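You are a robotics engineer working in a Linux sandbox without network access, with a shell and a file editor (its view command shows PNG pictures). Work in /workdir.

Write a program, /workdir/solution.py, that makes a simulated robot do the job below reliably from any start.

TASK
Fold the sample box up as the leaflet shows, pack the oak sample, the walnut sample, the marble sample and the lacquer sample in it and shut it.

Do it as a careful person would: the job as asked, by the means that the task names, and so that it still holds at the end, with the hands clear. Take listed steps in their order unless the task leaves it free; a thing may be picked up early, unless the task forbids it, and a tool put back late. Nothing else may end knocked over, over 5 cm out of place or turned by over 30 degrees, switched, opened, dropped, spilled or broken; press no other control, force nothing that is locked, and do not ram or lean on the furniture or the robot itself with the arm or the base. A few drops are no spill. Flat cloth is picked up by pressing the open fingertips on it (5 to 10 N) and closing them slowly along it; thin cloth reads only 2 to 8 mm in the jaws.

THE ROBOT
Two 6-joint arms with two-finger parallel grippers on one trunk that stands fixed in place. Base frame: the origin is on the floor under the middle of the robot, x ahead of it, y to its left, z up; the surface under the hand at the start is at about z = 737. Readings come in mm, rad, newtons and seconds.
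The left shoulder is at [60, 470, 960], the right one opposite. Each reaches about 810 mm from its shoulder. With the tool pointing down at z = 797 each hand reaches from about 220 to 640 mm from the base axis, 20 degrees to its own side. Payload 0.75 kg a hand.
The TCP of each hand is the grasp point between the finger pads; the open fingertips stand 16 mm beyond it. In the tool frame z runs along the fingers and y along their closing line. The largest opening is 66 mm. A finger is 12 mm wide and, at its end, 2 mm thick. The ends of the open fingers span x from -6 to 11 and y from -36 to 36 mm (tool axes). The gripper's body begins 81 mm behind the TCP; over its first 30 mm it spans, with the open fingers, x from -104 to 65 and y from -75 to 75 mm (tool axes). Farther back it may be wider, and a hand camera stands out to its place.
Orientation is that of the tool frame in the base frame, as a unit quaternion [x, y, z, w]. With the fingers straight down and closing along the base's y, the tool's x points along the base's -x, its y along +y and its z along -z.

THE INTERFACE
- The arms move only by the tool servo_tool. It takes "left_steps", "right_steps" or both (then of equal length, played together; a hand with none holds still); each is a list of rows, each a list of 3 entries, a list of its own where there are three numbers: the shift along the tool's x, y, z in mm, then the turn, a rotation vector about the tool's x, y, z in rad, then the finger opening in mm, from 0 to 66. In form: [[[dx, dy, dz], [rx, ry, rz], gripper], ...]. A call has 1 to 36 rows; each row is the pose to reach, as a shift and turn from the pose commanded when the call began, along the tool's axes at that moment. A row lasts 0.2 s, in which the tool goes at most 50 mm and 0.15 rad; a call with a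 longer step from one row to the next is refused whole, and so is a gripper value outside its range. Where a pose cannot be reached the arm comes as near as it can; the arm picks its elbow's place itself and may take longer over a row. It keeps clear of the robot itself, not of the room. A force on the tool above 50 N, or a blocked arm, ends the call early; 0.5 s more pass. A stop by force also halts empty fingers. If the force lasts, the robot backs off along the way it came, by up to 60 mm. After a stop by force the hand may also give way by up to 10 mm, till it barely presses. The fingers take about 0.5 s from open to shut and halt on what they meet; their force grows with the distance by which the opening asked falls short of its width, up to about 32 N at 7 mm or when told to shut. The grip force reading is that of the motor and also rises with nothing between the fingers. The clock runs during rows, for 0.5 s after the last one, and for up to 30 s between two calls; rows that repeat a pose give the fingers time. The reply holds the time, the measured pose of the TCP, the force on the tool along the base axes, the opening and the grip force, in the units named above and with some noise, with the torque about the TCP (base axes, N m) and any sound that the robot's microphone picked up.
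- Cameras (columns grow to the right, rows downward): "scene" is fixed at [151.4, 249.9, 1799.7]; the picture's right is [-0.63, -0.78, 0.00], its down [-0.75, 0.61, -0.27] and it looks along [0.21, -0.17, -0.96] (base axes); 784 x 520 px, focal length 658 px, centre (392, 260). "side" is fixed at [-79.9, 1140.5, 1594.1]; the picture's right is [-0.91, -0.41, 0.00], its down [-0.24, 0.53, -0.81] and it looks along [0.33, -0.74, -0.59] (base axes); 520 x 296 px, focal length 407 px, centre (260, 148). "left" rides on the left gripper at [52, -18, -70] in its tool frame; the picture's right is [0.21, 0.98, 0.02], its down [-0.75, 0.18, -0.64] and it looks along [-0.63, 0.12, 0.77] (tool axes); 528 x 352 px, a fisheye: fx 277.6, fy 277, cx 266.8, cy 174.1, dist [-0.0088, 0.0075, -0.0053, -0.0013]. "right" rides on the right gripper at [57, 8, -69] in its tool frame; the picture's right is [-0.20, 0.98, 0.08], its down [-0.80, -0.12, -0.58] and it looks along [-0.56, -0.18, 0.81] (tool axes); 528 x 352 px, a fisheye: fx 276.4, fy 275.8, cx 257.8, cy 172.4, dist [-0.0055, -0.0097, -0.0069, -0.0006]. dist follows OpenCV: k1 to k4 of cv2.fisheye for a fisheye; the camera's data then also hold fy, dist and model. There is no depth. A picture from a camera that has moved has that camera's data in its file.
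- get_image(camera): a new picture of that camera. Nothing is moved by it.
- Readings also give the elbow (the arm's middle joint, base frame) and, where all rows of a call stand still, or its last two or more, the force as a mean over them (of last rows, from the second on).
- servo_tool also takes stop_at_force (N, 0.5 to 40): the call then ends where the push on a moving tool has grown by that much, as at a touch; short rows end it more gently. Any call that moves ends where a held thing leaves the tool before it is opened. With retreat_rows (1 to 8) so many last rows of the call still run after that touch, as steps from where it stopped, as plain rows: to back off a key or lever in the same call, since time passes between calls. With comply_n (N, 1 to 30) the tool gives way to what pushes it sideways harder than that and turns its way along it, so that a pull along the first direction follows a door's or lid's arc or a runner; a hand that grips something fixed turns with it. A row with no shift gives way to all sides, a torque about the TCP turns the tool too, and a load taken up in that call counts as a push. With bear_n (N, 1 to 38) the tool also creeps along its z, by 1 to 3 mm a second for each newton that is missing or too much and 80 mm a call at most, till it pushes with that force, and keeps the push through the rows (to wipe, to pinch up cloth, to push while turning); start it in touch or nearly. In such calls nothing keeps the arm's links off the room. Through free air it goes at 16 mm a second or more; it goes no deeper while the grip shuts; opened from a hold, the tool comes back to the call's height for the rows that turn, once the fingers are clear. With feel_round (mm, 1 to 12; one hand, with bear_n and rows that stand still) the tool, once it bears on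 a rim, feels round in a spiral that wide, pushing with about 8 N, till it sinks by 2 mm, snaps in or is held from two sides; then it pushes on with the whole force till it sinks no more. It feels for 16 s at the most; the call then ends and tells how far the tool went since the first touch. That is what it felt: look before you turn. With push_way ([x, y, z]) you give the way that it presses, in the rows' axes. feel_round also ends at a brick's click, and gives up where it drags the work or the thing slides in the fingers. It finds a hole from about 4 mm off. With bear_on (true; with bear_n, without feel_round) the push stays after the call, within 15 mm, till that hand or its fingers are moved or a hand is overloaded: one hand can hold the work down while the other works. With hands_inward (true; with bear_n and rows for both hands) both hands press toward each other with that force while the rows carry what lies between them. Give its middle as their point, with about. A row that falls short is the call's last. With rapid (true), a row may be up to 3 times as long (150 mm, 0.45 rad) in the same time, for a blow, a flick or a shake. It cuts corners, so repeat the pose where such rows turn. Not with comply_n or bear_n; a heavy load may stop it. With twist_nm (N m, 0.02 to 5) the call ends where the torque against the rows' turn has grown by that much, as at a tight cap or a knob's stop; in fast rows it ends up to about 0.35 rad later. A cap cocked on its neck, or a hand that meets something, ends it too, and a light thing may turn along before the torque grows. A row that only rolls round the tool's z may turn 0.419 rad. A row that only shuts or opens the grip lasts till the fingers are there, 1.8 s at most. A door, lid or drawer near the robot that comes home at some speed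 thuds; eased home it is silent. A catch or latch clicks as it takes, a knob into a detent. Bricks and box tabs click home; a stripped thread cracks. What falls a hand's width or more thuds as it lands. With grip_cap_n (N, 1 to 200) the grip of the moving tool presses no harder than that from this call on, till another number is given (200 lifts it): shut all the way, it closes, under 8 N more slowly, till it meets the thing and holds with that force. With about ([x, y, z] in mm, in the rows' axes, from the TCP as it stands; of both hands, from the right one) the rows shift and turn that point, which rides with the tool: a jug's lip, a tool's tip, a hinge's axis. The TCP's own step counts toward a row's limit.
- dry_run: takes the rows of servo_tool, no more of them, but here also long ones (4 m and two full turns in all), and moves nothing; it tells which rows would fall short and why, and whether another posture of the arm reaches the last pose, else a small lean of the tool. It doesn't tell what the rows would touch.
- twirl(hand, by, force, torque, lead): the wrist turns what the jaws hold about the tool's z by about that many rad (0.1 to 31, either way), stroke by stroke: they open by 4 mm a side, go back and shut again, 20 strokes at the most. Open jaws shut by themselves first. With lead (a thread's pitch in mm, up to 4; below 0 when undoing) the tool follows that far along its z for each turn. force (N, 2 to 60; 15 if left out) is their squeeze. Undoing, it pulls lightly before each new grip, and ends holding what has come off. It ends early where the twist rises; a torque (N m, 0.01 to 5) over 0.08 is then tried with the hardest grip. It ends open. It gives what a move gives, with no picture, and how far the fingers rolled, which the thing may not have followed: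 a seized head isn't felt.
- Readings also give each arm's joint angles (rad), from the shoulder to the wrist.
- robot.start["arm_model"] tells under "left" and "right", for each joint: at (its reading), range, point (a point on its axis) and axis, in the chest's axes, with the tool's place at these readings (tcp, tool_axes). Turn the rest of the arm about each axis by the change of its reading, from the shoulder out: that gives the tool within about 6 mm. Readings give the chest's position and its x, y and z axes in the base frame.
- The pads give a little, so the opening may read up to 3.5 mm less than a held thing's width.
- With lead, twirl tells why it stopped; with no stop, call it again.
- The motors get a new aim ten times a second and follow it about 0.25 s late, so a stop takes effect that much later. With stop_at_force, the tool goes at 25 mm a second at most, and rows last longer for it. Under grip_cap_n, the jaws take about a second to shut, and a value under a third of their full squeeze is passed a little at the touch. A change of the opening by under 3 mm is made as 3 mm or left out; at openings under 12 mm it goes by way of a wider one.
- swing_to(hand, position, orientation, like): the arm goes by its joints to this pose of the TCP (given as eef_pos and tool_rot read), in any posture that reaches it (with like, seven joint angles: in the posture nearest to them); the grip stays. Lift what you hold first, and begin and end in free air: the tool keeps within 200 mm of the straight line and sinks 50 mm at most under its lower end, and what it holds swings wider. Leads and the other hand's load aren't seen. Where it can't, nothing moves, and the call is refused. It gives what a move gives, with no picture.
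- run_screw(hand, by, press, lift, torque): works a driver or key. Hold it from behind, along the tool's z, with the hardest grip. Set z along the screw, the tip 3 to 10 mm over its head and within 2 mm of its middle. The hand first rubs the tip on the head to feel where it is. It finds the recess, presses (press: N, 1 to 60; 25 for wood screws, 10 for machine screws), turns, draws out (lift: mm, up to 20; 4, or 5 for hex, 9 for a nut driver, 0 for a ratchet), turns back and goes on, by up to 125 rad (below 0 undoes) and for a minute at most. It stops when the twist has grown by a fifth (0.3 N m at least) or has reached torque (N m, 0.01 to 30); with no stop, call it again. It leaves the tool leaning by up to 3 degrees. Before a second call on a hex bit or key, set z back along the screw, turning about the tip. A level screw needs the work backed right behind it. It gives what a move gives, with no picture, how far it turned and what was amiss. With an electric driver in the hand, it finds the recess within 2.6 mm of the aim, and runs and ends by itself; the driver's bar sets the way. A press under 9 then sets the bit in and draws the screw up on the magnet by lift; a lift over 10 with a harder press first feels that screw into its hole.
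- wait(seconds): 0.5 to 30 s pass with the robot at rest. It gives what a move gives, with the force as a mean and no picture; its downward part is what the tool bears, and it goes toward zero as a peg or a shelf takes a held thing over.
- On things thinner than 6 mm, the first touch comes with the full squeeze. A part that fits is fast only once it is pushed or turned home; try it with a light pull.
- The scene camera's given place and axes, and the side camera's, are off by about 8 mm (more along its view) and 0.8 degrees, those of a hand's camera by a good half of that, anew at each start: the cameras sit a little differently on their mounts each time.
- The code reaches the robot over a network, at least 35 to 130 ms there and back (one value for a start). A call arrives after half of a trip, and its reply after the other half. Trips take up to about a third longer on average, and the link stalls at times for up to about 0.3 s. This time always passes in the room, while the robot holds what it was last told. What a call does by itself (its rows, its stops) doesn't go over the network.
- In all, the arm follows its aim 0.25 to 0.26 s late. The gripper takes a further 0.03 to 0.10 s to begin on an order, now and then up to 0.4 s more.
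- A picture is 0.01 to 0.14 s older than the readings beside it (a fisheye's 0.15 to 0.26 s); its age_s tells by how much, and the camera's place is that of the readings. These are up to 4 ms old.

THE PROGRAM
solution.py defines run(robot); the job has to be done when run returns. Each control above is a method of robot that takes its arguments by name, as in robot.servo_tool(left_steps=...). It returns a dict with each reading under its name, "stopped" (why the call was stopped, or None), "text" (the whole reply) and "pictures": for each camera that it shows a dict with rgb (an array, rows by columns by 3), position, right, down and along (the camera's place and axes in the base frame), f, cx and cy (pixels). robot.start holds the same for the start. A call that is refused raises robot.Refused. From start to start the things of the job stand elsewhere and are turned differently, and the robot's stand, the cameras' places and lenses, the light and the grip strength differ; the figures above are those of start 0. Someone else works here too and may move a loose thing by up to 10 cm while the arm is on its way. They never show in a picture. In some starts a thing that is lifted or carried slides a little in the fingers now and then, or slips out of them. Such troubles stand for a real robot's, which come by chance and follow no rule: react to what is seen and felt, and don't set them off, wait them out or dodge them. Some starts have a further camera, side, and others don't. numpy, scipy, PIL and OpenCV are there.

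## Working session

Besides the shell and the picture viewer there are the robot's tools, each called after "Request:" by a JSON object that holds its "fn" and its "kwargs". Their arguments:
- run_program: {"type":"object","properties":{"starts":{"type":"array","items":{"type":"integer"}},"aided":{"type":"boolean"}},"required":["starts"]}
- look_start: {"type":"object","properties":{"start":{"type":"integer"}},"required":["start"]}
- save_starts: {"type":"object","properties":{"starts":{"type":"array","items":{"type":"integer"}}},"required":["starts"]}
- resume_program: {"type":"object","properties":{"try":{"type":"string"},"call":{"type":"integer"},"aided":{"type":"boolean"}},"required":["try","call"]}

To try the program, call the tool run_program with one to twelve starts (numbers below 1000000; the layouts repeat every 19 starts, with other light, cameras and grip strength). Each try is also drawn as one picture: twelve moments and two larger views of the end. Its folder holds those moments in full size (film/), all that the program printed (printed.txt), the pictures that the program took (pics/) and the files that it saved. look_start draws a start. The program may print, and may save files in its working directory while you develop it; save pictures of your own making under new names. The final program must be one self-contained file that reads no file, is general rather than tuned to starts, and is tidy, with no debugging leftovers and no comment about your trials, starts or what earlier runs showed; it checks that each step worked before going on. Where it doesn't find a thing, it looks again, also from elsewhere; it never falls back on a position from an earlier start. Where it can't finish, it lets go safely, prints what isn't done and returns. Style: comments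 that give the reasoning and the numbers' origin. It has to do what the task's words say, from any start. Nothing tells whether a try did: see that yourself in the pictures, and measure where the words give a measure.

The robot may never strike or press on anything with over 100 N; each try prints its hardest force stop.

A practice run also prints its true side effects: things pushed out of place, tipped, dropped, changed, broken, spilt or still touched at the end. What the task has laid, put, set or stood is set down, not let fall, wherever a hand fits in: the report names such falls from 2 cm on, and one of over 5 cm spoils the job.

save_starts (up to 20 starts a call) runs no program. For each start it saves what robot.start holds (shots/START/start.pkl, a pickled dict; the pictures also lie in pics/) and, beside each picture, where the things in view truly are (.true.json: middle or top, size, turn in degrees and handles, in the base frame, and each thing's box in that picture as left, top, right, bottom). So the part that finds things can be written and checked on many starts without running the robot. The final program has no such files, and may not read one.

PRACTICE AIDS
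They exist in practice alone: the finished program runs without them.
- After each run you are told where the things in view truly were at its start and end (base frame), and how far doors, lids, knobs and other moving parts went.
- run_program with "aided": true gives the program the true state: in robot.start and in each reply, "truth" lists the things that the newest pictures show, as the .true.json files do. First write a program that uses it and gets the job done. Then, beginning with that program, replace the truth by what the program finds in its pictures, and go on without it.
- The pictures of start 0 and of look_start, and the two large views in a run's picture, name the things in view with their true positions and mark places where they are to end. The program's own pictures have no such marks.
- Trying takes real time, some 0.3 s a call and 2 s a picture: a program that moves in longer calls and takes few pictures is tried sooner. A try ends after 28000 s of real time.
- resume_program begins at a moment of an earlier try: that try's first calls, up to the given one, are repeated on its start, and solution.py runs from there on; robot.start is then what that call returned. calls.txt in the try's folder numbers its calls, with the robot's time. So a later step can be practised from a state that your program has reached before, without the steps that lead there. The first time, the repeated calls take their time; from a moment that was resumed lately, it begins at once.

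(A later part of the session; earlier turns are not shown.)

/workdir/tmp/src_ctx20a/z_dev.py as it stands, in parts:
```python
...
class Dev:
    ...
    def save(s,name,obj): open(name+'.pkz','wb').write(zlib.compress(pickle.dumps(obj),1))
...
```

View /workdir/tmp/s5002.png

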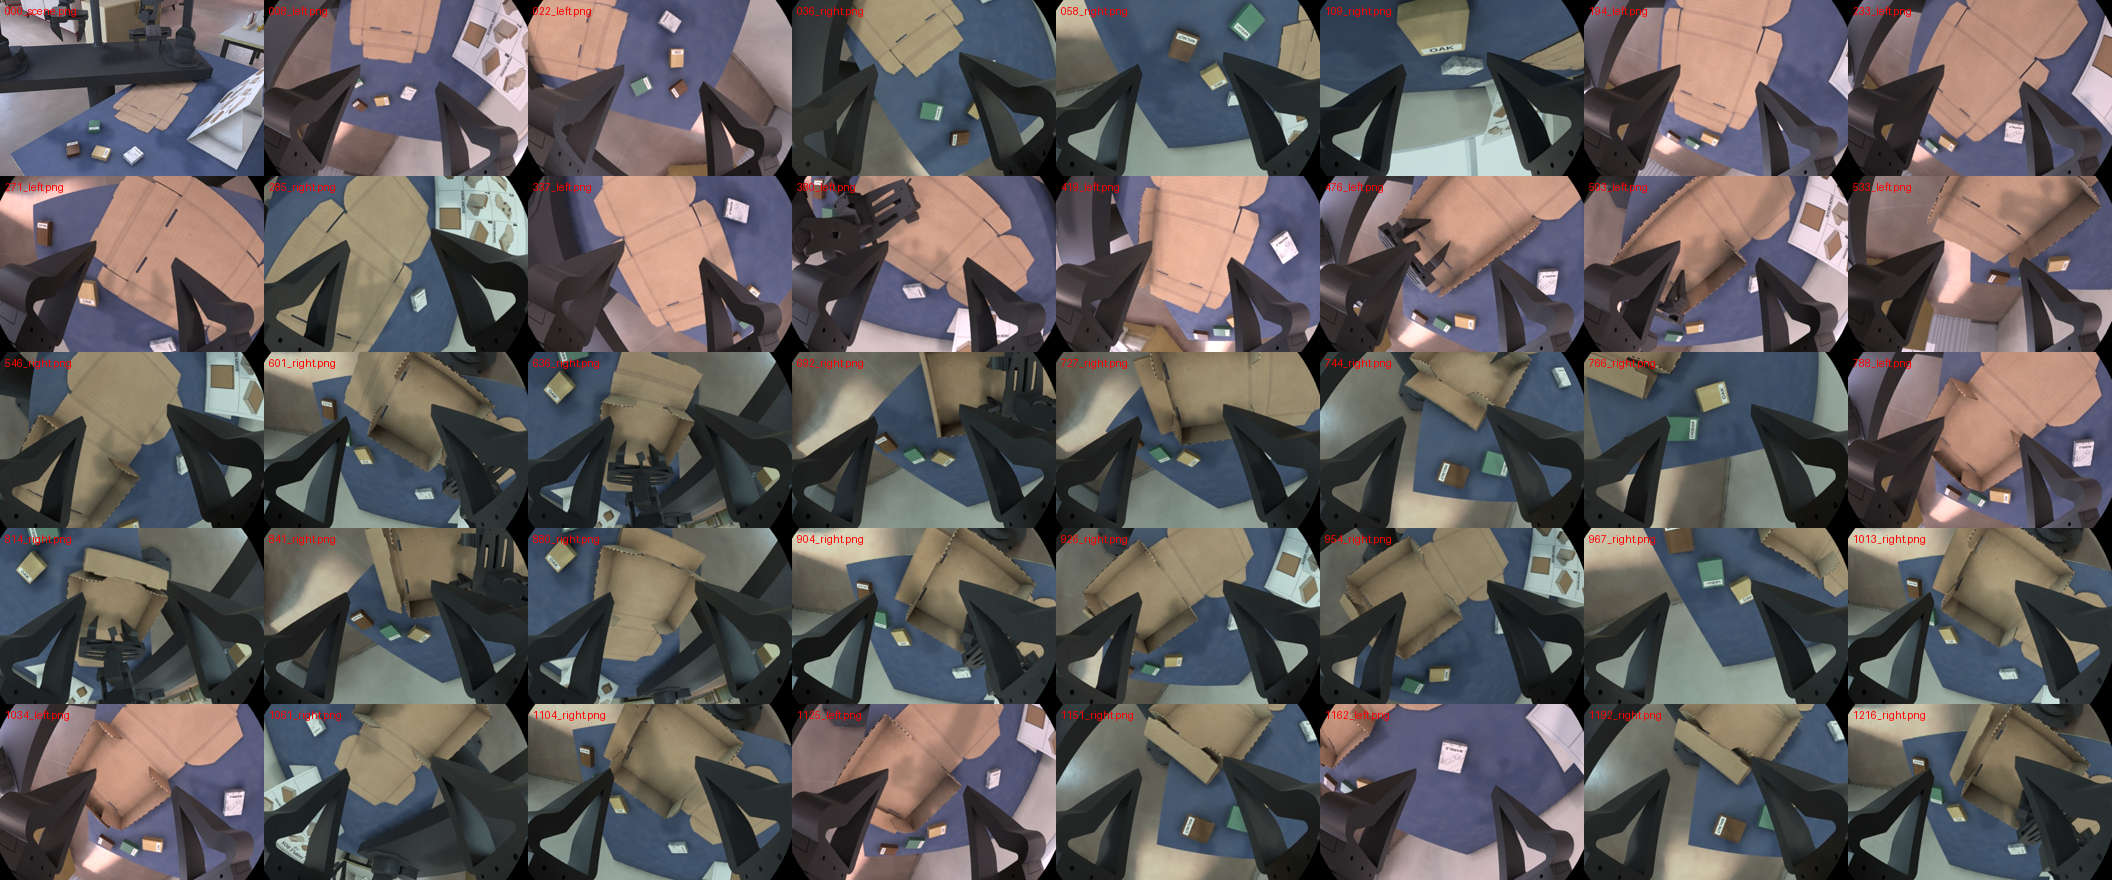

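```bash
cd /workdir && python3 - <<'E'
from PIL import Image, ImageDraw
import glob,os
names='623_right 625_right 633_right 636_right 679_right 681_right 683_right 685_right 692_right 695_right 696_scene 722_right 724_right 727_right 729_right 731_right'.split()
W=Image.new('RGB',(528*4,352*4))
for i,n in enumerate(names):
    im=Image.open(f'/workdir/runs/157_start5002/pics/{n}.png').convert('RGB').resize((528,352)); ImageDraw.Draw(im).text((5,5),n,fill=(255,0,0))
    W.paste(im,(528*(i%4),352*(i//4)))
W.save('/workdir/tmp/s5002b.png')
E
grep -n "def fold_ear" -A 290 src/e_fold.py
```

```text
162:def fold_ear(bench, ear):
163-    """Leaflet, step 3: jaws that do not quite grip turn an ear in about its crease."""
164-    blank, rig = bench.blank, bench.rig
165-    side = PANELS[ear].parent
166-    back = PANELS[ear].outward > 0
167-    # A back ear that is short of square jams the back wall; the front wall pushes its own in.
168-    arm, rest, least = (rig.left, 93, 87) if back else (rig.right, 86, 76)
169-    edge = (level(PANELS[side].outward) * 137.5 + level(PANELS[ear].outward) * 118)[:2]
170-    over = overbend(bench, ear, rest)
171-
172-    def make(lean, flip):
173-        def at(angle, lead, width, side_at=blank.angle[side]):
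174-            def pinch(angles):
175-                return blank.folded(angles).pinch(ear, edge, PANELS[side].outward, 0, flip, width)
176-
177-            top = pinch({ear: angle, side: side_at}).p
178-            R = tipped(bearing(arm.shoulder - top), lean) @ pinch({ear: angle + lead, side: 90}).R
179-            return Pose(top + 13 * R[:, 2], R, width)
180-
181-        # The side is first pulled out a little, or the ear would catch on the flat wall's edge.
182-        # Last it is drawn upright, as friction then keeps it 5 degrees steeper.
183-        start = blank.angle[ear]
184-        first = [at(angle, lead, 9, 73) for angle, lead in ((-3, 0), (0, 18), (25, 18)) if start < 20]
185-        return [at(start, 0, 36), at(start, 0, 9), *first,
186-                *[at(angle, 18, 9) for angle in np.linspace(max(start, 40), over, 7)],
187-                at(135, 18, 9, 90), at(115, 12, 9, 90), at(108, 5, 16, 88), at(100, 0, 28, 85)]
188-
189-    if blank.angle[ear] < least:
190-        ways = rig.ways(arm, make, product((0, 8, 15, 22, 30), FLIPS), lambda lean, flip: 0.7 * lean)
191-        spots = on_card(-40, -60, -105) if back else on_card(40, 65, 110, 150)
192-        way = bench.held(f"fold the {ear}", ways, spots, [edge[1]])
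193-        bench.reach(way, UP * 40)
194-        bench.expect({ear: rest})
195-        rig.move(arm, way.poses[1:2], dwell=3, grip_cap_n=200)
196-        rig.move(arm, way.poses[2:-4], step=6, touching=True)
197-        rig.insist(arm)
198-        DEV.state(bench, "over", arm)  # DEV
199-        rig.wait(SET_TIME)
200-        rig.move(arm, way.poses[-4:], step=8, dwell=2, touching=True)
201-        bench.leave(arm, UP * 40)
202-        bench.look(arm, edge[1] * 0.7)
203-    check(bench, ear, least, 110)
204-
205-
206-def front_strip(wall, curl, along, off):
207-    """Point in the box frame, `along` the inner wall and `off` its outer face.
208-
209-    `wall` is the front wall's angle and `curl` the sum of the two creases at its top,
210-    of which the outer one takes about a third.
211-    """
212-    top = curl / 3
213-    out, z = (48.1 * cos_sin(wall) + 6.9 * cos_sin(wall + top) + along * cos_sin(wall + curl)
214-              + off * cos_sin(wall + curl - 90))
215-    return vec(0, -86.5 - out, CARD / 2 + z)
216-
217-
218-def straddle(blank, rear, front, lean, flip):
219-    """The pose with one fingertip on each of two points in the box's middle plane."""
220-    tilt = bearing((front - rear)[1:] * [-1, 1])
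221-    return blank.touch(rear, -90, lean, tilt, flip, norm(front - rear), -1)
222-
223-
224-def fold_front(bench):
225-    """Leaflet, steps 4 and 5: raise the front wall, roll it over the ears and lock it.
226-
227-    The back of one finger pushes the strip up and over. Then the other finger backs
228-    the wall, and the jaws close the inner wall on it.
229-    """
230-    blank, rig, arm = bench.blank, bench.rig, bench.rig.right
231-    creases = ("front wall", "wall top", "inner wall")
232-    if rig.clicks:  # it clicked home before a setback
233-        note_locked(bench)
234-        return bench.look(arm, -60)
235-    pry(bench, arm, "inner wall", 46.5, (0,), 12)
236-
237-    def make(x, lean, flip):
238-        # The strip may start half folded. The fingertip leads it once it slopes by less than
239-        # 36 degrees, and keeps the wall short of upright, or that would wedge between the sides.
240-        wall_now, curl_now = blank.angle["front wall"], max(sum(map(blank.angle.get, creases[1:])), 25)
241-        path = [(0, curl_now - 18, 54, -40, 0), (0, curl_now - 10, 37, -40, 0)] + [
242-            (wall, max(curl, curl_now), along, tilt, width) for wall, curl, along, tilt, width in (
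243-                (10, 32, 33, -40, 20), (25, 38, 32, -38, 50), (40, 44, 32, -36, 62), (57, 48, 32, -36, 62),
244-                (72, 52, 33, -36, 62), (84, 55, 35, -36, 62), (86, 72, 37, -36, 62), (84, 95, 37, -36, 62))]
245-        rising = [blank.touch(front_strip(max(wall, wall_now), curl, along, 3), -90, lean, tilt, flip, width, -1)
246-                  for wall, curl, along, tilt, width in path]
247-        if curl_now > 95:  # a push on the inner wall would only curl it more: push the wall itself
248-            rising = [blank.touch(front_strip(wall, 0, -27, 1.5), -90, lean, -40, flip, OPEN, 1)
249-                      for wall in np.linspace(wall_now - 10, 80, len(path))]
250-        closing = [straddle(blank, front_strip(89 - short, max(curl, curl_now), 37, 1.5) + (0, -1, 3),
251-                            vec(0, -88 - short, 19.5), lean, flip)
252-                   for curl, short in ((105, 7), (120, 7), (135, 7), (150, 6), (165, 4), (180, 2))]
253-        # It works off the middle, to leave room for the other hand on the wall.
254-        return [shifted(pose, level(blank.yaw) * x) for pose in (*rising, *closing, rocked(blank, closing[-1], 18))]
255-
256-    def press(lean, tilt, flip):
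257-        R = rot_z(blank.yaw) @ hand_axes(0, lean, tilt, flip)
258-        return [Pose(blank.to_base((-60, -82.5, z)) - back * R[:, 2], R, 0)  # the soft arm is commanded to the last
259-                for z, back in ((62, 25), (62, 0), (53, 0), (25, 0))]
260-
261-    bench.rest(arm)
262-    presses = rig.ways(rig.left, press, product((12, 20, 28), (20, 26, 34, 42), FLIPS),
263-                       lambda lean, tilt, flip: 0.5 * abs(lean - 18) + 0.5 * abs(tilt - 26))
264-    ways, thumbs = [], {}
265-    for way in rig.ways(arm, make, product((35, 48, 60), LEANS, FLIPS), lambda x, lean, flip: 0.4 * x + 0.6 * abs(lean),
266-                        sample_balls(bench.samples.values())):
267-        # The other hand holds the floor down for the first 13 poses, comes to the wall
268-        # at the last but one and presses on it at the last.
269-        balls = np.split(way.balls, len(way.poses))
270-        beside = [thumb for thumb in presses if rig.apart(arm, balls[-2], thumb.balls) > 0
271-                  and rig.apart(arm, balls[-1], np.split(thumb.balls, 2)[1]) > -4]
272-        if beside:
273-            thumbs[way.option] = rig.best(beside, "press on the front wall")
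274-            ways.append(way._replace(balls=np.vstack(balls[:13]), cost=way.cost + thumbs[way.option].cost))
275-    way = bench.held("fold the front wall", ways, on_card(40, 65, 110), [-110])
276-    DEV.mark(bench, 9, "front")  # DEV
277-    bench.reach(way, -55 * way.poses[0].R[:, 2])
278-    bench.expect(dict(zip(creases, (65, 25, 80))))
279-    rig.move(arm, way.poses[1:8], step=6, touching=True, grip_cap_n=200)
280-    DEV.state(bench, "up", arm)  # DEV
281-    # The ears are in the way till they have been pressed down. The jaws must wait for that,
282-    # or the fingertip would slide up to the crease, where it has no leverage.
283-    arm.push = -6 * UP
284-    for pose in way.poses[8:-1]:
285-        if pose is way.poses[-5]:
286-            bench.rest(bench.holder)
287-        for part in between(arm.goal, [pose], 6, 0.1):
288-            rig.move(arm, [part])
289-            arm.push = -UP * np.interp(arm.pose.p[2] - part.p[2], [0, 6, 14], [3, 7, 22])
290-        DEV.state(bench, "curl", arm)  # DEV
291-    rig.move(arm, [opened(arm.goal, 0)], dwell=3)
292-    DEV.state(bench, "pinch", arm)  # DEV
293-    if arm.width > 13:  # the tabs have jammed on the floor; tipping the wall out lifts them
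294-        upright, arm.push = arm.goal, -3 * UP
295-        for pose in (swung(upright, blank.to_base((0, -88, 0)), tipped(blank.yaw - 90, 14)), upright):
296-            rig.move(arm, [pose], turn=0.05, dwell=3)
297-            DEV.state(bench, "unjam", arm)  # DEV
298-    if 5 < arm.width < 21:
299-        lock_front(bench, thumbs[way.option])
300-    if rig.clicks:
301-        note_locked(bench)
302-    else:
303-        arm.push = np.zeros(3)
304-        rig.move(arm, way.poses[-4:8:-1], step=6, touching=True)
305-    bench.leave(arm, UP * 65)
306-    bench.look(arm, -60)
307-    if not rig.clicks:
308-        raise Setback("the front wall's tabs did not click home")
309-    check(bench, "front wall", 80, 100)
310-
311-
312-def note_locked(bench):
313-    """With the tabs home, the sides and the front stand square, which pictures could not tell."""
314-    bench.blank.angle.update({panel: 89.5 for panel in PANELS if re.search("side|front|top|inner", panel)})
315-    bench.unsure, bench.last_unsure = {}, {}
316-
317-
318-def rocked(blank, pose, angle):
319-    """Shut jaws on the front wall, tipped inward about its top."""
320-    return swung(opened(pose, 0), blank.to_base((0, -88, 49)), tipped(blank.yaw + 90, angle))
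321-
322-
323-def lock_front(bench, thumb):
324-    """Get the pinched inner wall's tabs down into their slots, which takes some 30 N.
325-
326-    The left fingertips press on the wall's top, and rocking the right jaws drags it down.
327-    """
328-    blank, rig, arm = bench.blank, bench.rig, bench.rig.right
329-    pinched = arm.pose
330-    blank.place = blank.to_base((0, blank.to_box(pinched.p)[1] - pinched.width / 2 + 87.5, 0))  # it follows the jaws
331-    blank.angle.update({"front wall": 90, "wall top": 57, "inner wall": 123})
332-    thumb = thumb._replace(poses=thumb.make(*thumb.option)[1:])
333-    bench.reach(thumb, -25 * thumb.poses[0].R[:, 2])
334-    rig.move(thumb.arm, thumb.poses[1:2], step=3, touching=True)
335-    DEV.state(bench, f"thumb {thumb.option}", thumb.arm)  # DEV
336-    rig.bear_down(thumb.arm, 38)
337-    DEV.state(bench, "thumb", thumb.arm)  # DEV
338-    arm.push = -10 * UP
339-    # Rocking back, the jaws slip and get a tighter hold.
340-    for back, forth in ((0, 14), (-4, 18), (-4, 18), (-4, 22), (-4, 18)):
341-        locked = rig.clicks > 1
342-        rig.move(arm, [rocked(blank, pinched, back), rocked(blank, pinched, forth)], turn=0.035, dwell=3)
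343-        DEV.state(bench, f"rock {forth} L{thumb.arm.force:.0f}", arm)  # DEV
344-        rig.wait(SET_TIME)
345-        DEV.state(bench, "thumb", thumb.arm)  # DEV
346-        if rig.clicks:
347-            note_locked(bench)
348-        if locked:  # the stroke after the click takes the tabs fully home
349-            break
350-    # The rocked hand's forearm hangs over the other hand, so it goes upright first.
351-    arm.push = np.zeros(3)
352-    rig.move(arm, [opened(arm.goal, 30), opened(pinched, 30)], dwell=2, touching=True)
353-    bench.leave(thumb.arm, 9 * UP - 25 * thumb.arm.goal.R[:, 2])
354-    bench.rest(thumb.arm)
355-
356-
357-def lid_slope(blank):
358-    """The lid's angle with the table: 0 when flat, 180 when shut."""
359-    return blank.angle["back wall"] + blank.angle["lid"]
360-
361-
362-def lid_point(blank, along, panel="lid"):
363-    """The point of the box frame on the outside of lid or flap, `along` from its crease."""
364-    R, shift = blank.frames()[panel]
365-    return blank.to_box(R @ vec(0, PANELS[panel].crease + along, 0) + shift)
366-
367-
368-def look_at_lid(blank):
369-    return lid_point(blank, 110)[1:]
370-
371-
372-BOX_HOLDS = [*on_card(0, -25), WALL_TOP]
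373-
374-
375-def raise_back_wall(bench):
376-    """Leaflet, step 6: lift the lid by its flap; the back wall's crease, being farthest, yields.
377-
378-    The right hand holds the front wall. It first tips the box by that, which lifts the
379-    flap far enough off the table for the left jaws to get round it.
380-    """
381-    blank, rig, arm, holder = bench.blank, bench.rig, bench.rig.left, bench.rig.right
382-
383-    def hold(lean, flip):
384-        pose = blank.touch(vec(0, -83.3, 20), -90, lean, 0, flip, 30)
385-        return [pose, swung(opened(pose, 6.5), blank.to_base((0, -88, 0)), tipped(blank.yaw - 90, 6))]
386-
387-    def make(lean, flip):
388-        def at(wall, lid, slope, width=7):
389-            angles = {"back wall": wall, "lid": lid, "flap": slope - wall - lid}
390-            return blank.folded(angles).pinch("flap", (0, 316), 90, lean, flip, width)
391-
392-        # The hand clears the table at 45 degrees and stays within reach up to 75.
393-        start = max(blank.angle["back wall"], 0) + 5
394-        first = at(start, 0, 45, OPEN)
395-        return [shifted(first, level(blank.yaw + 90) * 55), first,
396-                *[at(start + (90 - start) * part, 6 * part, 45 + 30 * part) for part in np.linspace(0, 1, 10)],
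397-                at(72, 3, 66), at(56, 2, 56), at(42, 2, 48), at(42, 2, 48, 50)]
398-
399-    if blank.angle["back wall"] < 28:
400-        options = list(product((0, 15, -15, 30, -30), FLIPS))
401-        grip = bench.alone("hold the front wall", rig.ways(holder, hold, options, lambda lean, flip: abs(lean)))
402-        bench.reach(grip, UP * 50)
403-        way = rig.best(rig.ways(arm, make, options, lambda lean, flip: 0.3 * abs(lean)), "raise the back wall")
404-        bench.reach(way, UP * 40)
405-        bench.expect({"back wall": 38, "lid": 3, "flap": 3})
406-        rig.move(holder, [opened(holder.goal, 6.5)], dwell=3, touching=True, grip_cap_n=200)
407-        rig.move(holder, grip.poses[1:], turn=0.03, dwell=2)
408-        DEV.state(bench, f"tipped {DEV.truth.get('flap', {}).get('centre')}", holder)  # DEV
409-        rig.move(arm, way.poses[1:2], step=8, dwell=1)
410-        DEV.state(bench, "round", arm)  # DEV
411-        rig.move(arm, way.poses[2:3], step=2, dwell=3, touching=True, grip_cap_n=200)
412-        DEV.state(bench, "grip", arm)  # DEV
413-        holder.push = -8 * UP
414-        rig.move(holder, [opened(grip.poses[0], 6.5)], turn=0.03)
415-        rig.move(arm, way.poses[3:-4], step=12, touching=True)
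416-        DEV.state(bench, "over", arm)  # DEV
417-        rig.wait(SET_TIME)
418-        rig.move(arm, way.poses[-4:], step=12, dwell=3, touching=True)
419-        bench.leave(arm, -45 * arm.goal.R[:, 2])
420-        holder.push = np.zeros(3)
421-        rig.move(holder, grip.poses[:1], dwell=2, touching=True)
422-        bench.leave(holder, UP * 50)
423-        bench.look(arm, *look_at_lid(blank))
424-    check(bench, "back wall", 28, 100)
425-
426-
427-def fold_in_jaws(bench, panel, point, rest, least, lid_to=None):
428-    """Leaflet, step 7: grip a wing or the flap of the raised lid and turn it with the hand.
429-
430-    The lid would dodge a push, but not a twist. It may be led to the slope `lid_to`
431-    meanwhile, to keep the hand within reach.
432-    """
433-    blank, rig, arm = bench.blank, bench.rig, bench.rig.left
434-    over = overbend(bench, panel, rest)
435-
436-    def make(first_lean, last_lean, flip):
437-        start, wall = blank.angle[panel], blank.angle["back wall"]
438-        low = wall if lid_to is None else min(wall, lid_to - blank.angle["lid"])
439-
440-        def at(angle, wall, width=0):
441-            lean = np.interp(angle, [80, 160], [first_lean, last_lean])
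442-            return blank.folded({panel: angle, "back wall": wall}).pinch(panel, point, 90, lean, flip, width)
443-
444-        end = min(wall, low + 12)
445-        return [at(start, wall, 50),
446-                *[at(start + (over - start) * part, wall + (low - wall) * part) for part in np.linspace(0, 1, 9)],
447-                at((over + rest) / 2, low), at(rest, end), at(rest, end, 30)]
448-
449-    if blank.angle[panel] < least:
450-        # A hand that leans away from a wing's crease has more room between wing and lid.
451-        ways = rig.ways(arm, make, product(range(-18, 19, 9), range(-45, 46, 9), FLIPS),
452-                        lambda first, last, flip: 0.2 * abs(first) + 1.2 * abs(last + 36 * np.sign(point[0])))
```

View /workdir/tmp/s5002b.png

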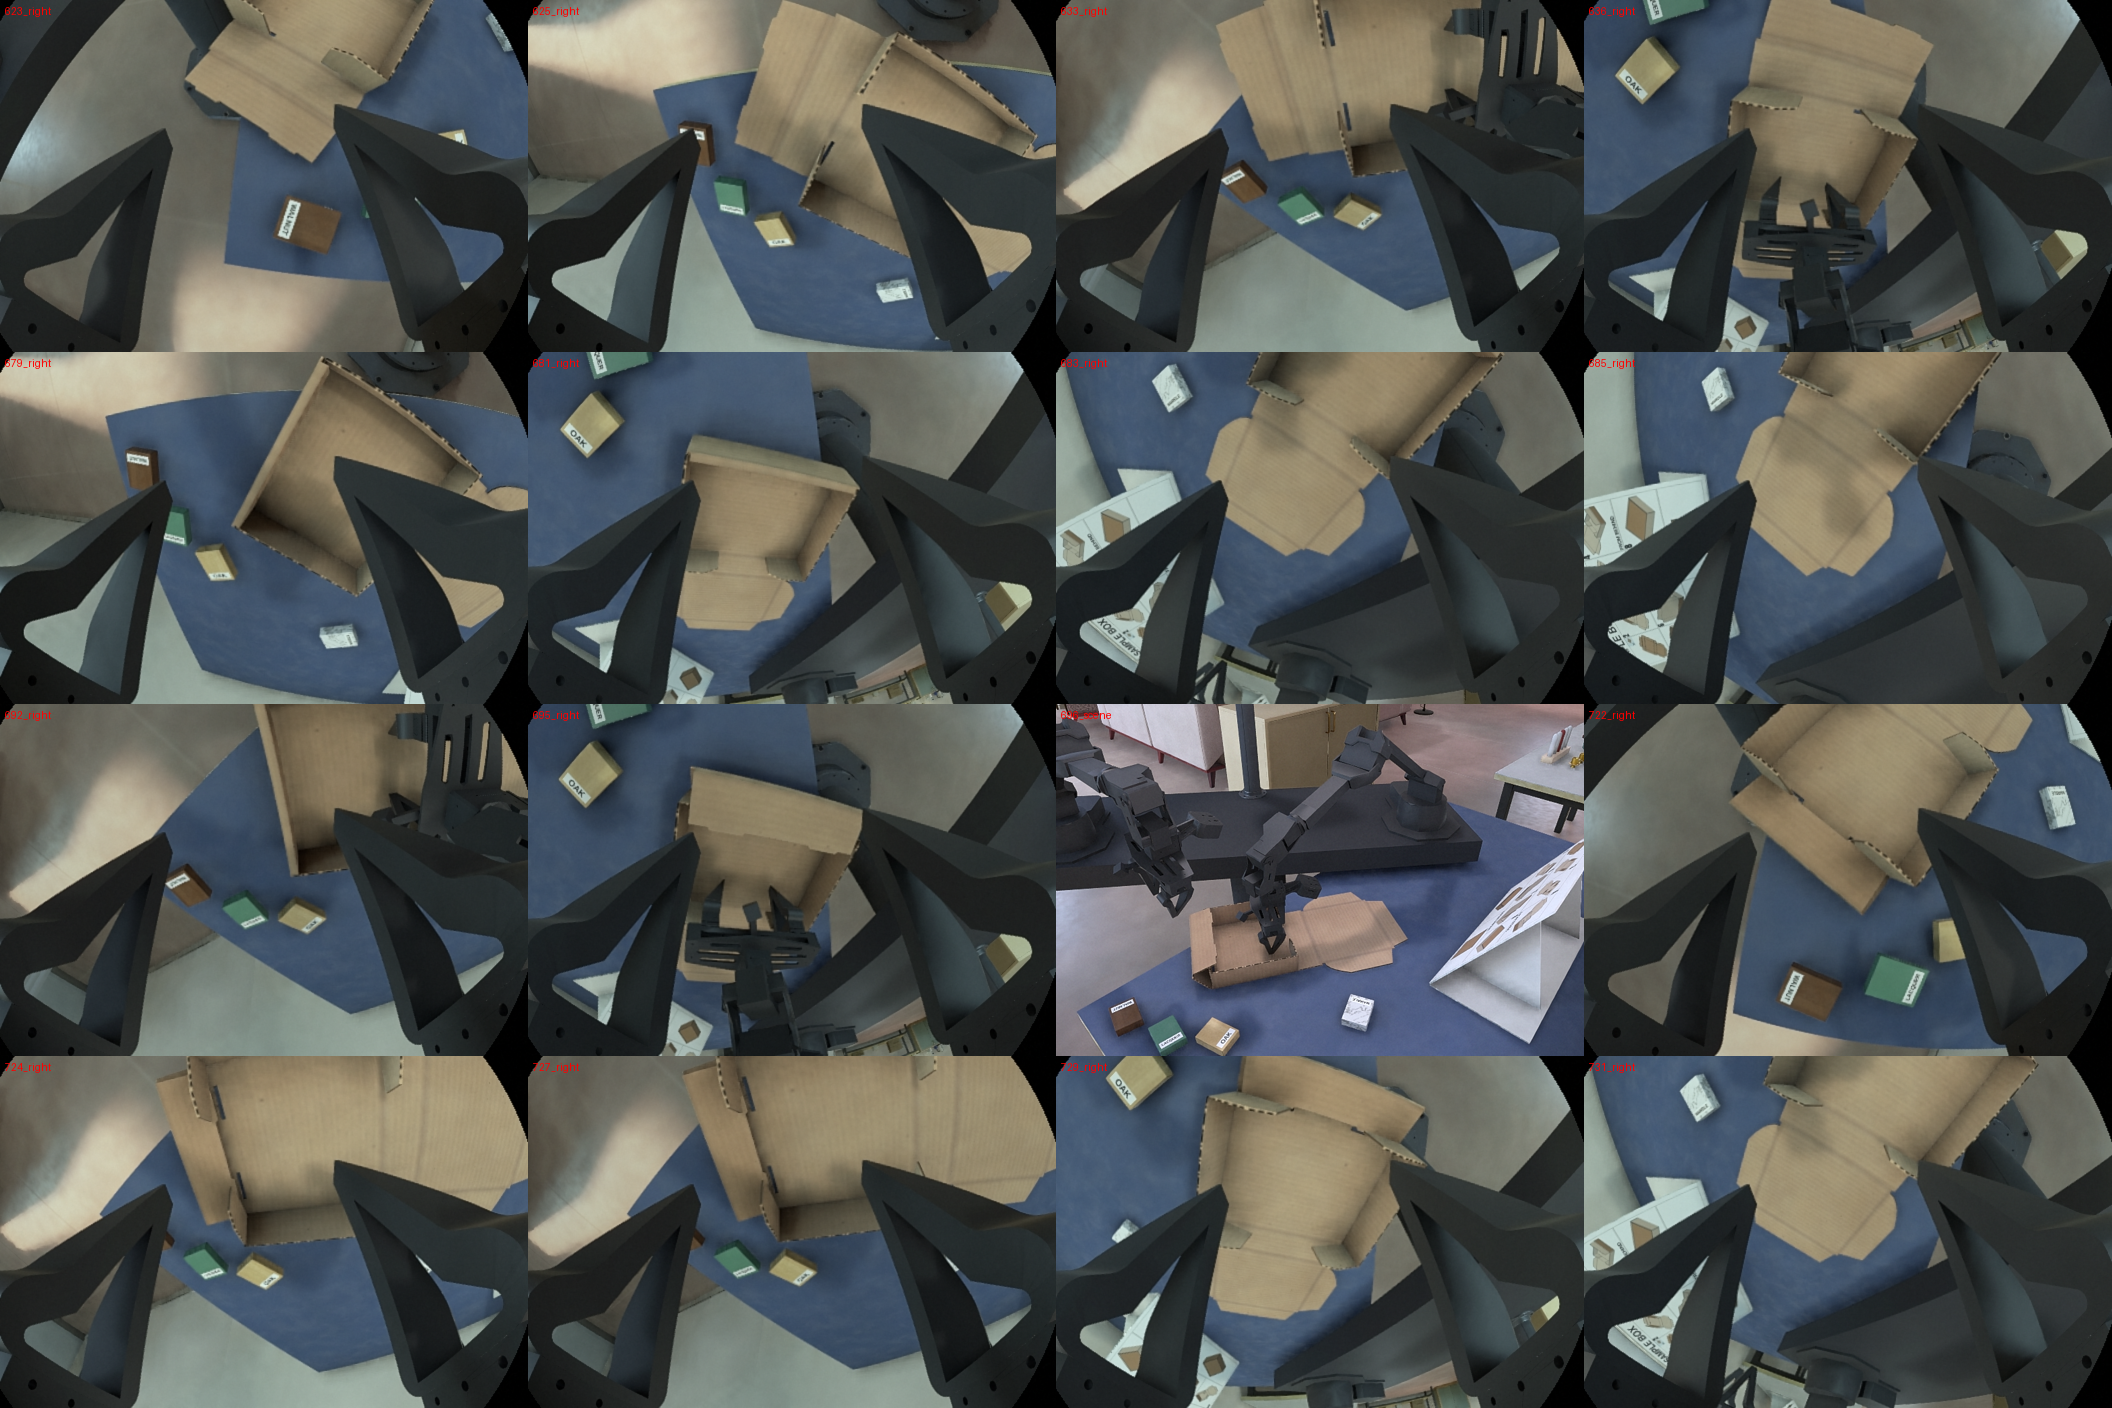

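```bash
cd /workdir && cat src/z_dev.py; cat dev/mk.py; python3 dev/mk.py "DEV.patience=6;DEV.last=9"
```

```text
import pickle, time, zlib, base64, traceback
def freeze(o,top=False):
    if isinstance(o,Arm) and not top: return ('@arm',o.name)
    if isinstance(o,Rig): return ('@rig',[freeze(a.__dict__) for a in o.arms],{k:v for k,v in o.__dict__.items() if k not in('robot','arms','left','right')})
    if isinstance(o,View): return ('@obj','View',freeze({k:v for k,v in o.__dict__.items() if k in 'arm rgb focal centre fisheye p R robot_balls reading width on_tool'.split()}))
    if isinstance(o,(Bench,Blank,Table)): return ('@obj',type(o).__name__,freeze({k:v for k,v in o.__dict__.items() if k!='sightings'}))
    if isinstance(o,Way): return None
    if hasattr(o,'_fields'): return ('@nt',type(o).__name__,[freeze(x) for x in o])
    if isinstance(o,dict): return {k:freeze(v) for k,v in o.items()}
    if isinstance(o,(list,tuple)): return type(o)(freeze(x) for x in o)
    if isinstance(o,np.ndarray): return o.astype(np.float16) if o.size>20000 and o.dtype==float else o.copy()
    return o
def thaw(o,C):
    if isinstance(o,tuple) and o and isinstance(o[0],str) and o[0][:1]=='@':
        if o[0]=='@arm': return getattr(C['rig'],o[1])
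        if o[0]=='@nt': return globals()[o[1]](*thaw(o[2],C))
        if o[0]=='@rig':
            r=C['rig']=Rig.__new__(Rig); r.__dict__.update(o[2]); r.robot=C.get('robot'); r.arms=[Arm.__new__(Arm) for _ in o[1]]; r.left,r.right=r.arms
            for a,d in zip(r.arms,o[1]): a.__dict__.update(thaw(d,C))
            return r
        k=globals()[o[1]]; x=k.__new__(k); x.__dict__.update(thaw(o[2],C))
        if k is Bench: [a.__dict__.setdefault('drift',np.zeros(3)) for a in x.rig.arms]
        if k is Bench: x.sightings=[]; x.__dict__.setdefault('touches',[]); x.setbacks=0; x.__dict__.setdefault('last_unsure',{}); x.__dict__.setdefault('put_aside',set()); x.unsure=x.unsure if isinstance(x.unsure,dict) else {n:x.blank.angle[n]+25 for n in x.unsure}
        return x
    if isinstance(o,dict): return {k:thaw(v,C) for k,v in o.items()}
    if isinstance(o,(list,tuple)): return type(o)(thaw(x,C) for x in o)
    if isinstance(o,np.ndarray) and o.dtype==np.float16: return o.astype(float)
    return o
def abbr(n): return dict(flap='FL',lid='L').get(n) or ''.join(w[0] for w in n.split()).upper()
class Dev:
    n=0; truth={}; f=None; t=0; STATE=None; first=0; last=99; cheat=False; k=0; match=None; quiet=('plan press','plan look','plan rest','plan take','plan fold','plan raise','plan swing')
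    def log(s,*a):
        if ' '.join(map(str,a[:2])).startswith(s.quiet): return
        if s.f is None: s.f=open('log.txt','w')
        with np.printoptions(precision=1,suppress=True,linewidth=250): print(f'#{s.n}',*a,file=s.f,flush=True)
    def reply(s,control,r):
        s.n+=1; s.t=r.get('t',s.t); s.take(r); s.force={k:r.get(k+'_force',s.force.get(k)) for k in('left','right','left_grip','right_grip')}
        for l in r['text'].split('\n'):
            if l and not l.startswith(('t:','left_','right_','chest','left joints','right joints','taken','stops so far','every row')): s.log('!!',control,l[:160])
    def take(s,r):
        s.fresh={t['name'].replace('sample box ','').replace('lid ',''):dict(t,n=s.n) for t in r.get('truth',[])}; s.truth=dict(s.truth,**s.fresh)
    def save(s,name,obj): open(name+'.pkz','wb').write(zlib.compress(pickle.dumps(obj),1))
    def slow(s,b,arm,poses,cams=(),**k):
        for i,p in enumerate(poses):
            b.rig.move(arm,[p],**k); s.state(b,f'{i} F{np.round(s.force[arm.name]).astype(int)}',arm)
            for c in cams: b.rig.call('get_image',camera=c)
    jf=None
    def moved(s,a,free):
        if s.jf is None: s.jf=open('joints.txt','w')
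        print(s.n,a.side,int(free),int(a.command_known),*np.r_[a.goal_q,a.q,a.command+a.offset,a.heading,a.trim,a.push,a.lead(a.q,0)].round(5),file=s.jf,flush=True)
    def mark(s,b,i,name): s.save(name,(freeze(b),i,s.n,s.truth))
    force={}
    def begin(s,b):
        s.take(b.rig.robot.start)
        if s.STATE:
            st,s.first,s.n,s.truth=pickle.loads(zlib.decompress(base64.b64decode(s.STATE))); b=thaw(st,dict(robot=b.rig.robot))
        return b
    def step(s,b,i,what):
        if not s.first<=i<=s.last+1: return True
        s.save(f'state_{i}',(freeze(b),i,s.n,s.truth)); s.log('=====',i,what,f't={s.t:.0f}'); return i>s.last
    setbacks=0; patience=4
    def give_up(s,e):
        s.setbacks+='sample' not in str(e); return s.setbacks>=s.patience
    def off(s,k):
        t=s.truth.get('sample box')
        if not t: return ''
        d=-k.to_box(vec(*t['centre'][:2],t['foot_top_z'][0]))
        return f"err {d[0]:.0f},{d[1]:.0f},{d[2]:.0f},{wrap(k.yaw-t['yaw']):.0f}".replace('-0','0')+(f" tilt{t['tilt']}" if t['tilt'] else '')
    said={}; pull=0; tips=False
    def angles(s,k=None):
        out=[]
        for n in PANELS:
            t=s.fresh.get(n,{}).get('now')
            if t is None: continue
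            bad=k and abs(k.angle[n]-t)>3.5
            if abs(t-s.said.get(n,0))>1.9 or bad: s.said[n]=t; out.append(f"{abbr(n)}={t:.0f}"+(f"(est {k.angle[n]:.0f})" if bad else ''))
        return ' '.join(out)
    def state(s,b,tag,a):
        B=rot_z(b.blank.yaw); f=lambda v:','.join(str(round(x)) for x in v)
        s.log(' ',tag,f'lag {f((a.pose.p-a.goal.p)@B)} push {f(a.push@B)} w{a.width:.1f} F{a.force:.0f}',s.off(b.blank),s.angles(),*([b.blank.to_box(a.pose.p+k*a.pose.R[:,1]*a.width/2) for k in(1,-1)] if s.tips else []))
    def sample(s,name,x,old):
        t=s.truth.get(name+' sample'); s.log('  sample',name,x.p[:2],'moved',round(norm(x.p-old)),round(float(x.score),2),*(['err',x.p[:2]-t['centre'][:2],round(wrap(2*(x.yaw-t['yaw']))/2)] if t else []))
    def before(s,b,views):
        s.fresh={k:t for k,t in s.truth.items() if t['n']>s.n-2*len(views)}
        s.save(f'look_{s.n:04d}',(freeze(b),freeze(views),s.truth,list(s.fresh)))
        if s.cheat:
            for n in PANELS:
                if 'now' in s.fresh.get(n,{}): b.blank.angle[n]=float(s.fresh[n]['now'])*(abs(s.fresh[n]['now'])>1)
            if 0<b.blank.angle['wall top']+b.blank.angle['inner wall']<50: b.blank.angle['inner wall']+=b.blank.angle['wall top']; b.blank.angle['wall top']=0
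            b.unsure={}
    def after(s,k,share):
        est=' '.join(f"{abbr(n)}={k.angle[n]:.0f}" for n in PANELS if abs(k.angle[n]-s.said.get(n,0))>1.9)
        s.log('  look',f'{share:.2f}',k.place[:2].round(),round(k.yaw),s.off(k),s.angles(k) if s.truth else est)
        if not s.truth: s.said.update(k.angle)
DEV=Dev()
"""mk.py [final] [extra.py|code|state_N.pkz] : build solution.py from src/*.py"""
import sys,glob,re,base64,pickle,zlib
final='final' in sys.argv
src=''.join(open(f).read() for f in sorted(glob.glob('/workdir/src/[a-y]_*.py')))
if final: src=''.join(l for l in src.splitlines(True) if not l.rstrip().endswith('# DEV'))
else:
    src+=open('/workdir/src/z_dev.py').read()
    for a in sys.argv[1:]:
        if a.endswith('.pkz'): d=open(a,'rb').read(); src+=f'\nDEV.STATE={base64.b64encode(d)!r}\n'; print('resume at call',pickle.loads(zlib.decompress(d))[2])
        else: src+='\n'+(open(a).read() if a.endswith('.py') else a)+'\n'
open('/workdir/solution.py','w').write(src); compile(src,'solution.py','exec'); print(len(src.splitlines()),'lines')
2752 lines
```

```bash
cd /workdir && cat src/d_bench.py
```

```text
# ---------------------------------------------------------------- looking and reaching

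FLIPS = (1, -1)
CAMERA_ON_HAND = vec(52, 0, -84)  # from the fingertips, near enough for aiming it


def view_pose(arm, eye, target, roll):
    """Pose of a hand whose camera is at `eye` and sees `target` beyond the fingertips."""
    line = eye - target
    R = (tipped(bearing(line), np.degrees(np.arccos(line[2] / norm(line))))
         @ hand_axes(bearing(arm.shoulder - target) - 90 + roll) @ rot_y(20))
    return Pose(eye - R @ CAMERA_ON_HAND, R, OPEN)


class Bench:
    """What is known of the things on the table, and the moves that all steps share."""

    def __init__(self, robot):
        self.rig = Rig(robot)
        self.blank = Blank((0, 0, TABLE_Z), 0)
        self.table = None
        self.samples, self.packed, self.put_aside = {}, {}, set()
        self.sightings, self.touches = [], []  # of the blank, for the calibration
        self.scene_camera = None  # its corrected place and axes
        self.unsure = {}  # creases worked on since the last look, with their largest angles
        self.last_unsure, self.last_look = {}, (self.rig.left, 0)
        self.holder = None  # the arm that holds the box down
        self.setbacks = 0  # in the present step

    def things(self):
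        return np.vstack([self.blank.balls(), sample_balls(self.samples.values())])

    def picture(self, arm=None):
        camera = arm.name if arm else "scene"
        view = View(self.rig.call("get_image", camera=camera)["pictures"][camera], self.rig, arm)
        if not arm and self.scene_camera:
            view.p, view.R = self.scene_camera
            view.develop()
        rim, outward, _ = self.blank.rim()
        view.learn_colours(self.table.bare(self.blank) if self.table else WORK_AREA.at_height(TABLE_Z),
                           (rim - 10 * outward)[None])
        return view

    def view_from(self, arm, eye, target, roll=0):
        """A picture from as near to `eye` as the arm gets."""
        def make(nearer, higher, turn):
            place = eye + level(bearing(arm.shoulder - eye)) * (too_far + nearer) + UP * higher
            return [view_pose(arm, place, target, roll + turn)]

        too_far = max(norm((eye - arm.shoulder)[:2]) - 620, 0)
        way = self.rig.best(self.rig.ways(
            arm, make, product((0, 30, 60, 100, 150, 210), (0, 60, 120), (0, 40, -40, 80, -80)),
            lambda nearer, higher, turn: 0.1 * (nearer + higher) + 0.05 * abs(turn), self.things()), "look")
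        self.rig.travel(arm, way.poses[0], way.q, self.things())
        return self.picture(arm)

    def survey(self, stations):
        """Picture and touch the blank with both hands, and calibrate the arms on it."""
        rig, blank, views = self.rig, self.blank.folded({}), []
        for arm in rig.arms:
            self.rest(rig.other(arm))
            for y, height, roll in stations:
                views.append(self.view_from(arm, blank.to_base((0, y, height)), blank.to_base((0, y, 0)), roll))
        if not self.table:
            search_blank(views, blank, range(-180, 180, 4))
        sightings = self.sightings + [(view, blank) for view in views]
        matched, due = calibrate(rig, sightings, self.touches, (40, 30, 20, 10, 5, 3))
        DEV.log("survey", matched, due, DEV.off(blank))  # DEV
        if matched < max(500, 0.7 * due):
            raise Setback("the blank was not recognised")
        self.sightings = sightings
        self.blank.place, self.blank.yaw, rig.table_z = blank.place.copy(), blank.yaw, blank.place[2]
        for arm in rig.arms[::-1]:
            self.touch_card(arm)
        self.rest(arm)
        calibrate(rig, sightings, self.touches, (5, 3, 3))
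        DEV.log("survey", DEV.off(blank), [round(a.forward(r + a.offset)[0][2] - 6 * abs(a.forward(r + a.offset)[1][2, 0]) - blank.place[2] - CARD, 1) for a, r in self.touches])  # DEV
        DEV.save("sightings", (freeze(self), freeze([v for v, _ in self.sightings]), [(id(k), freeze(k)) for _, k in self.sightings], DEV.truth))  # DEV
        self.blank.place, self.blank.yaw, rig.table_z = blank.place.copy(), blank.yaw, blank.place[2]
        for arm in rig.arms:
            q = arm.posture(Pose(vec(400, 0, 780), hand_axes(0), OPEN))  # where the hands meet
            arm.drift = (arm.balls(q - arm.offset, OPEN) - arm.balls(q, OPEN))[:, :3].mean(axis=0) - arm.shift
        for view in views:
            view.develop()
        return views

    def touch_card(self, arm):
        """Pictures leave the fingertips' height some 4 mm in doubt; a touch settles that."""
        def make(y, lean, flip):
            point = vec(0, y, CARD)
            closing = bearing(self.blank.to_box(arm.shoulder) - point) - 90
            return [self.blank.touch(point + UP * z, closing, lean, 0, flip, 0) for z in (15, -2)]

        ways = self.rig.ways(arm, make, product((-140, -110, -40, 40, 110, 200), (0, 15, 30), FLIPS),
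                             lambda y, lean, flip: 0.5 * lean + 0.02 * abs(y), self.things())
        if ways:
            way = self.alone("touch the card", ways)
            self.reach(way, UP * 60)
            arm.push = -10 * UP
            self.rig.move(arm, way.poses[1:], step=4, dwell=1)
            self.touches.append((arm, arm.reading))
            DEV.state(self, "touch", arm)  # DEV
            self.leave(arm, UP * 80)

    def expect(self, angles):
        """Note where creases should come to rest; the next look measures them."""
        for panel, angle in angles.items():
            self.unsure[panel] = max(angle + 25, self.blank.angle[panel] + 10, self.unsure.get(panel, 0))
        self.blank.angle.update(angles)

    def look(self, arm, y, z=20, spread=80, height=240, overview=False):
        """Measure the box from two places over a point on its middle line."""
        self.last_look = arm, y, z, spread, height
        eyes = [self.blank.to_base((x, y + aside * arm.side, z + height))
                for x, aside in ((-spread, -30), (spread, 70))]
        eyes.sort(key=lambda eye: norm(eye - arm.goal.p))
        views = [self.view_from(arm, eye, self.blank.to_base((0, y, z))) for eye in eyes]
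        if overview:
            views += [self.view_from(arm, self.blank.to_base((x, 70, 300)), self.blank.to_base((0, 120, 0)))
                      for x in (70, -70)]
        DEV.before(self, views)  # DEV
        found = self.blank.folded({})
        share = track(views, found, self.unsure, self.table)
        guesses = []
        if share < 0.88:  # it may have been shifted
            guesses = [self.blank.slid(level(angle) * 28, 0, UP) for angle in range(0, 360, 60)]
        if share < 0.65:
            guesses.append(self.blank.folded({}))
            search_blank(views + [self.picture()], guesses[-1], self.blank.yaw + np.arange(-60, 61, 4))
        to_beat = max(share + 0.07, 0.68)
        for guess in guesses:
            matched = track(views, guess, self.unsure, self.table)
            if matched > to_beat:
                found, share, to_beat = guess, matched, matched
        DEV.after(found, share)  # DEV
        if share < 0.5:
            raise Setback("the box was not recognised")
        self.blank.place, self.blank.yaw, self.blank.angle = found.place, found.yaw, found.angle
        self.last_unsure, self.unsure = self.unsure or self.last_unsure, {}

    def look_again(self):
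        """Repeat the last look with more views, as it may have mistaken a fold for a shift."""
        self.unsure = self.unsure or self.last_unsure
        self.look(*self.last_look, overview=True)

    def rest(self, arm):
        """Take a hand out of the other's way and out of the scene camera's sight."""
        if arm is self.holder:
            self.release()

        def make(y, z):
            return [Pose(vec(290, y * arm.side, z), hand_axes(90), OPEN)]

        way = self.rig.best(self.rig.ways(arm, make, product((380, 480), (960, 1040)),
                                          lambda y, z: 0.02 * (y + z), self.things()), "rest")
        if norm(arm.goal.p - way.poses[0].p) > 20:
            self.rig.travel(arm, way.poses[0], way.q, self.things())

    def reach(self, way, offset):
        """Travel to a place `offset` from a way's first pose, then go straight to that."""
        arm, first = way.arm, way.poses[0]
        self.rig.travel(arm, arm.drawn_in(shifted(first, offset)), way.q, self.things())
        self.rig.move(arm, [first], step=15)
        self.rig.settle(arm)

    def skim(self, arm, poses):
        """Feel for the table at the first pose, then go on just above it.

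        The fingertips are grippy, so one that drags on the table jams and has to be raised.
        """
        arm.push = -12 * UP
        self.rig.move(arm, poses[:1], dwell=1)
        arm.push, height = np.zeros(3), arm.pose.p[2] - arm.goal.p[2] + 0.6
        trim, last = -0.6, poses[0]
        for pose in between(arm.goal, poses[1:], 12, 0.1):
            for _ in range(4):
                self.rig.move(arm, [shifted(pose, UP * (height + trim))], step=6, turn=0.04, touching=True)
                lag = arm.pose.p - pose.p
                trim = np.clip(trim - 0.6 * (lag[2] - height), -4, 4)
                if norm(lag[:2]) < 5.5:
                    break
                height += 0.3
                self.rig.move(arm, [shifted(last, UP * (height + trim + 3)), shifted(last, UP * (height + trim))],
                              touching=True)
            else:
                return
            last = pose

    def drag(self, arm, poses):
        """Come down on card at the first pose, then go on with a light pressure on it.

        An arm that lags also presses harder, so the lag is turned into a push ahead.
        """
        self.rig.move(arm, poses[:1], step=5, touching=True)
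        arm.push = -8 * UP
        self.rig.move(arm, poses[:1])
        height = arm.pose.p[2] - arm.goal.p[2]
        for pose in between(arm.goal, poses[1:], 15, 0.1):
            lag = np.inf
            while lag > 9:
                self.rig.move(arm, [shifted(pose, UP * height)], step=6)
                short = (pose.p - arm.pose.p) * [1, 1, 0]
                lag = norm(short)
                arm.push = arm.push + 0.25 * short * (lag > 4.5)
                if norm(arm.push[:2]) > 14:
                    arm.push = np.zeros(3)
                    self.rig.move(arm, [shifted(arm.goal, -short)], touching=True)
                    return

    def leave(self, arm, offset):
        arm.push = np.zeros(3)
        self.rig.move(arm, [arm.drawn_in(shifted(arm.goal, offset))], step=12, touching=True)

    def release(self):
        if self.holder:
            arm, self.holder = self.holder, None
            self.leave(arm, UP * (self.blank.place[2] + 80 - arm.goal.p[2]))

    def alone(self, purpose, ways):
        """Choose among the ways of a one-handed step, with the other hand at rest."""
        if self.holder:
            self.let_go()
        if ways:
            arm = max(ways, key=lambda way: self.rig.merit(way, way.margin)).arm
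            self.rest(self.rig.other(arm))
            ways = [way for way in ways if way.arm is arm]
        return self.rig.best(ways, purpose)

    def holds(self, arm, spots):
        """Ways to press both fingertips on one of some spots of the box frame, the first ones best."""
        def make(spot, closing, lean, flip, width):
            pose = self.blank.touch(vec(*spot), closing, lean * arm.side, 0, flip, width)
            return [shifted(pose, UP * 10), pose]

        return self.rig.ways(
            arm, make, product(spots, (0, 30 * arm.side), (0, 15, 28, 40, 50), FLIPS, (OPEN, 24)),
            lambda spot, closing, lean, flip, width: 3 * spots.index(spot) + 0.05 * lean - 0.1 * width,
            self.things()[norm(self.things()[:, :3] - self.blank.to_base(WALL_TOP)) > 60]
            if WALL_TOP in spots else self.things())

    def held(self, purpose, ways, spots, look_at):
        """Choose a way and a hold that keep clear of each other, and hold the box down.

        Returns the way as it is after a look at the box in that hold.
        """
        rig = self.rig
        holder = rig.other(rig.best(ways, purpose).arm)
        holds = self.holds(holder, spots)
        if not holds:
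            raise OutOfReach(f"no hand reaches to hold the box to {purpose}")

        def in_place(hold):
            return (self.holder is holder and norm(hold.poses[1].p - holder.goal.p) < 12
                    and abs(hold.q - holder.goal_q).max() < 0.12 and hold.poses[1].width == holder.goal.width)

        def room(way, hold):
            return min(way.margin, hold.margin + 10, rig.apart(way.arm, way.balls, hold.balls) + 10)

        way, hold = max(product(ways, holds), key=lambda pair: (
            rig.merit(pair[0], room(*pair)) - pair[1].cost + 10 * in_place(pair[1])))
        DEV.log("held", purpose, way.option, round(way.margin), hold.option, round(hold.margin), round(room(way, hold)), in_place(hold))  # DEV
        if room(way, hold) < -10:
            raise OutOfReach(f"the hands are in each other's way to {purpose}")
        if not in_place(hold):
            self.rest(way.arm)
            self.release()
            self.reach(hold, UP * (70 - hold.option[0][2]))
            self.holder, holder.push = holder, -UP * HOLD_FORCE
            rig.move(holder, hold.poses[1:])
            self.look(way.arm, *look_at)
        return way._replace(poses=way.make(*way.option))

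    def withdraw(self, arm):
        if arm is not self.holder and (arm.goal.p[2] < self.blank.place[2] + 60
                                       or gap(arm.balls(arm.q, arm.width), self.things()) < 15):
            arm.push = np.zeros(3)
            self.rig.move(arm, [opened(shifted(arm.pose, UP * 4), arm.goal.width)], touching=True)
            self.rig.move(arm, [opened(arm.goal, arm.width + 20)], dwell=2, touching=True, grip_cap_n=200)
            self.leave(arm, 20 * UP - 50 * arm.goal.R[:, 2])
        self.rest(arm)

    def let_go(self):
        """Free both hands from whatever they touch: the holding one last, unless it is in the way."""
        first, last = sorted(self.rig.arms, key=lambda arm: arm is self.holder)
        try:
            self.withdraw(first)
            self.withdraw(last)
        except Setback:
            self.withdraw(last)
            self.withdraw(first)


HOLD_FORCE = 22  # the table's friction then takes some 10 N sideways
WALL_TOP = (0, -83, 51)  # the middle of the locked front wall's top


def on_card(*ys, x=0):
    return [(x, y, 2) for y in ys]
```

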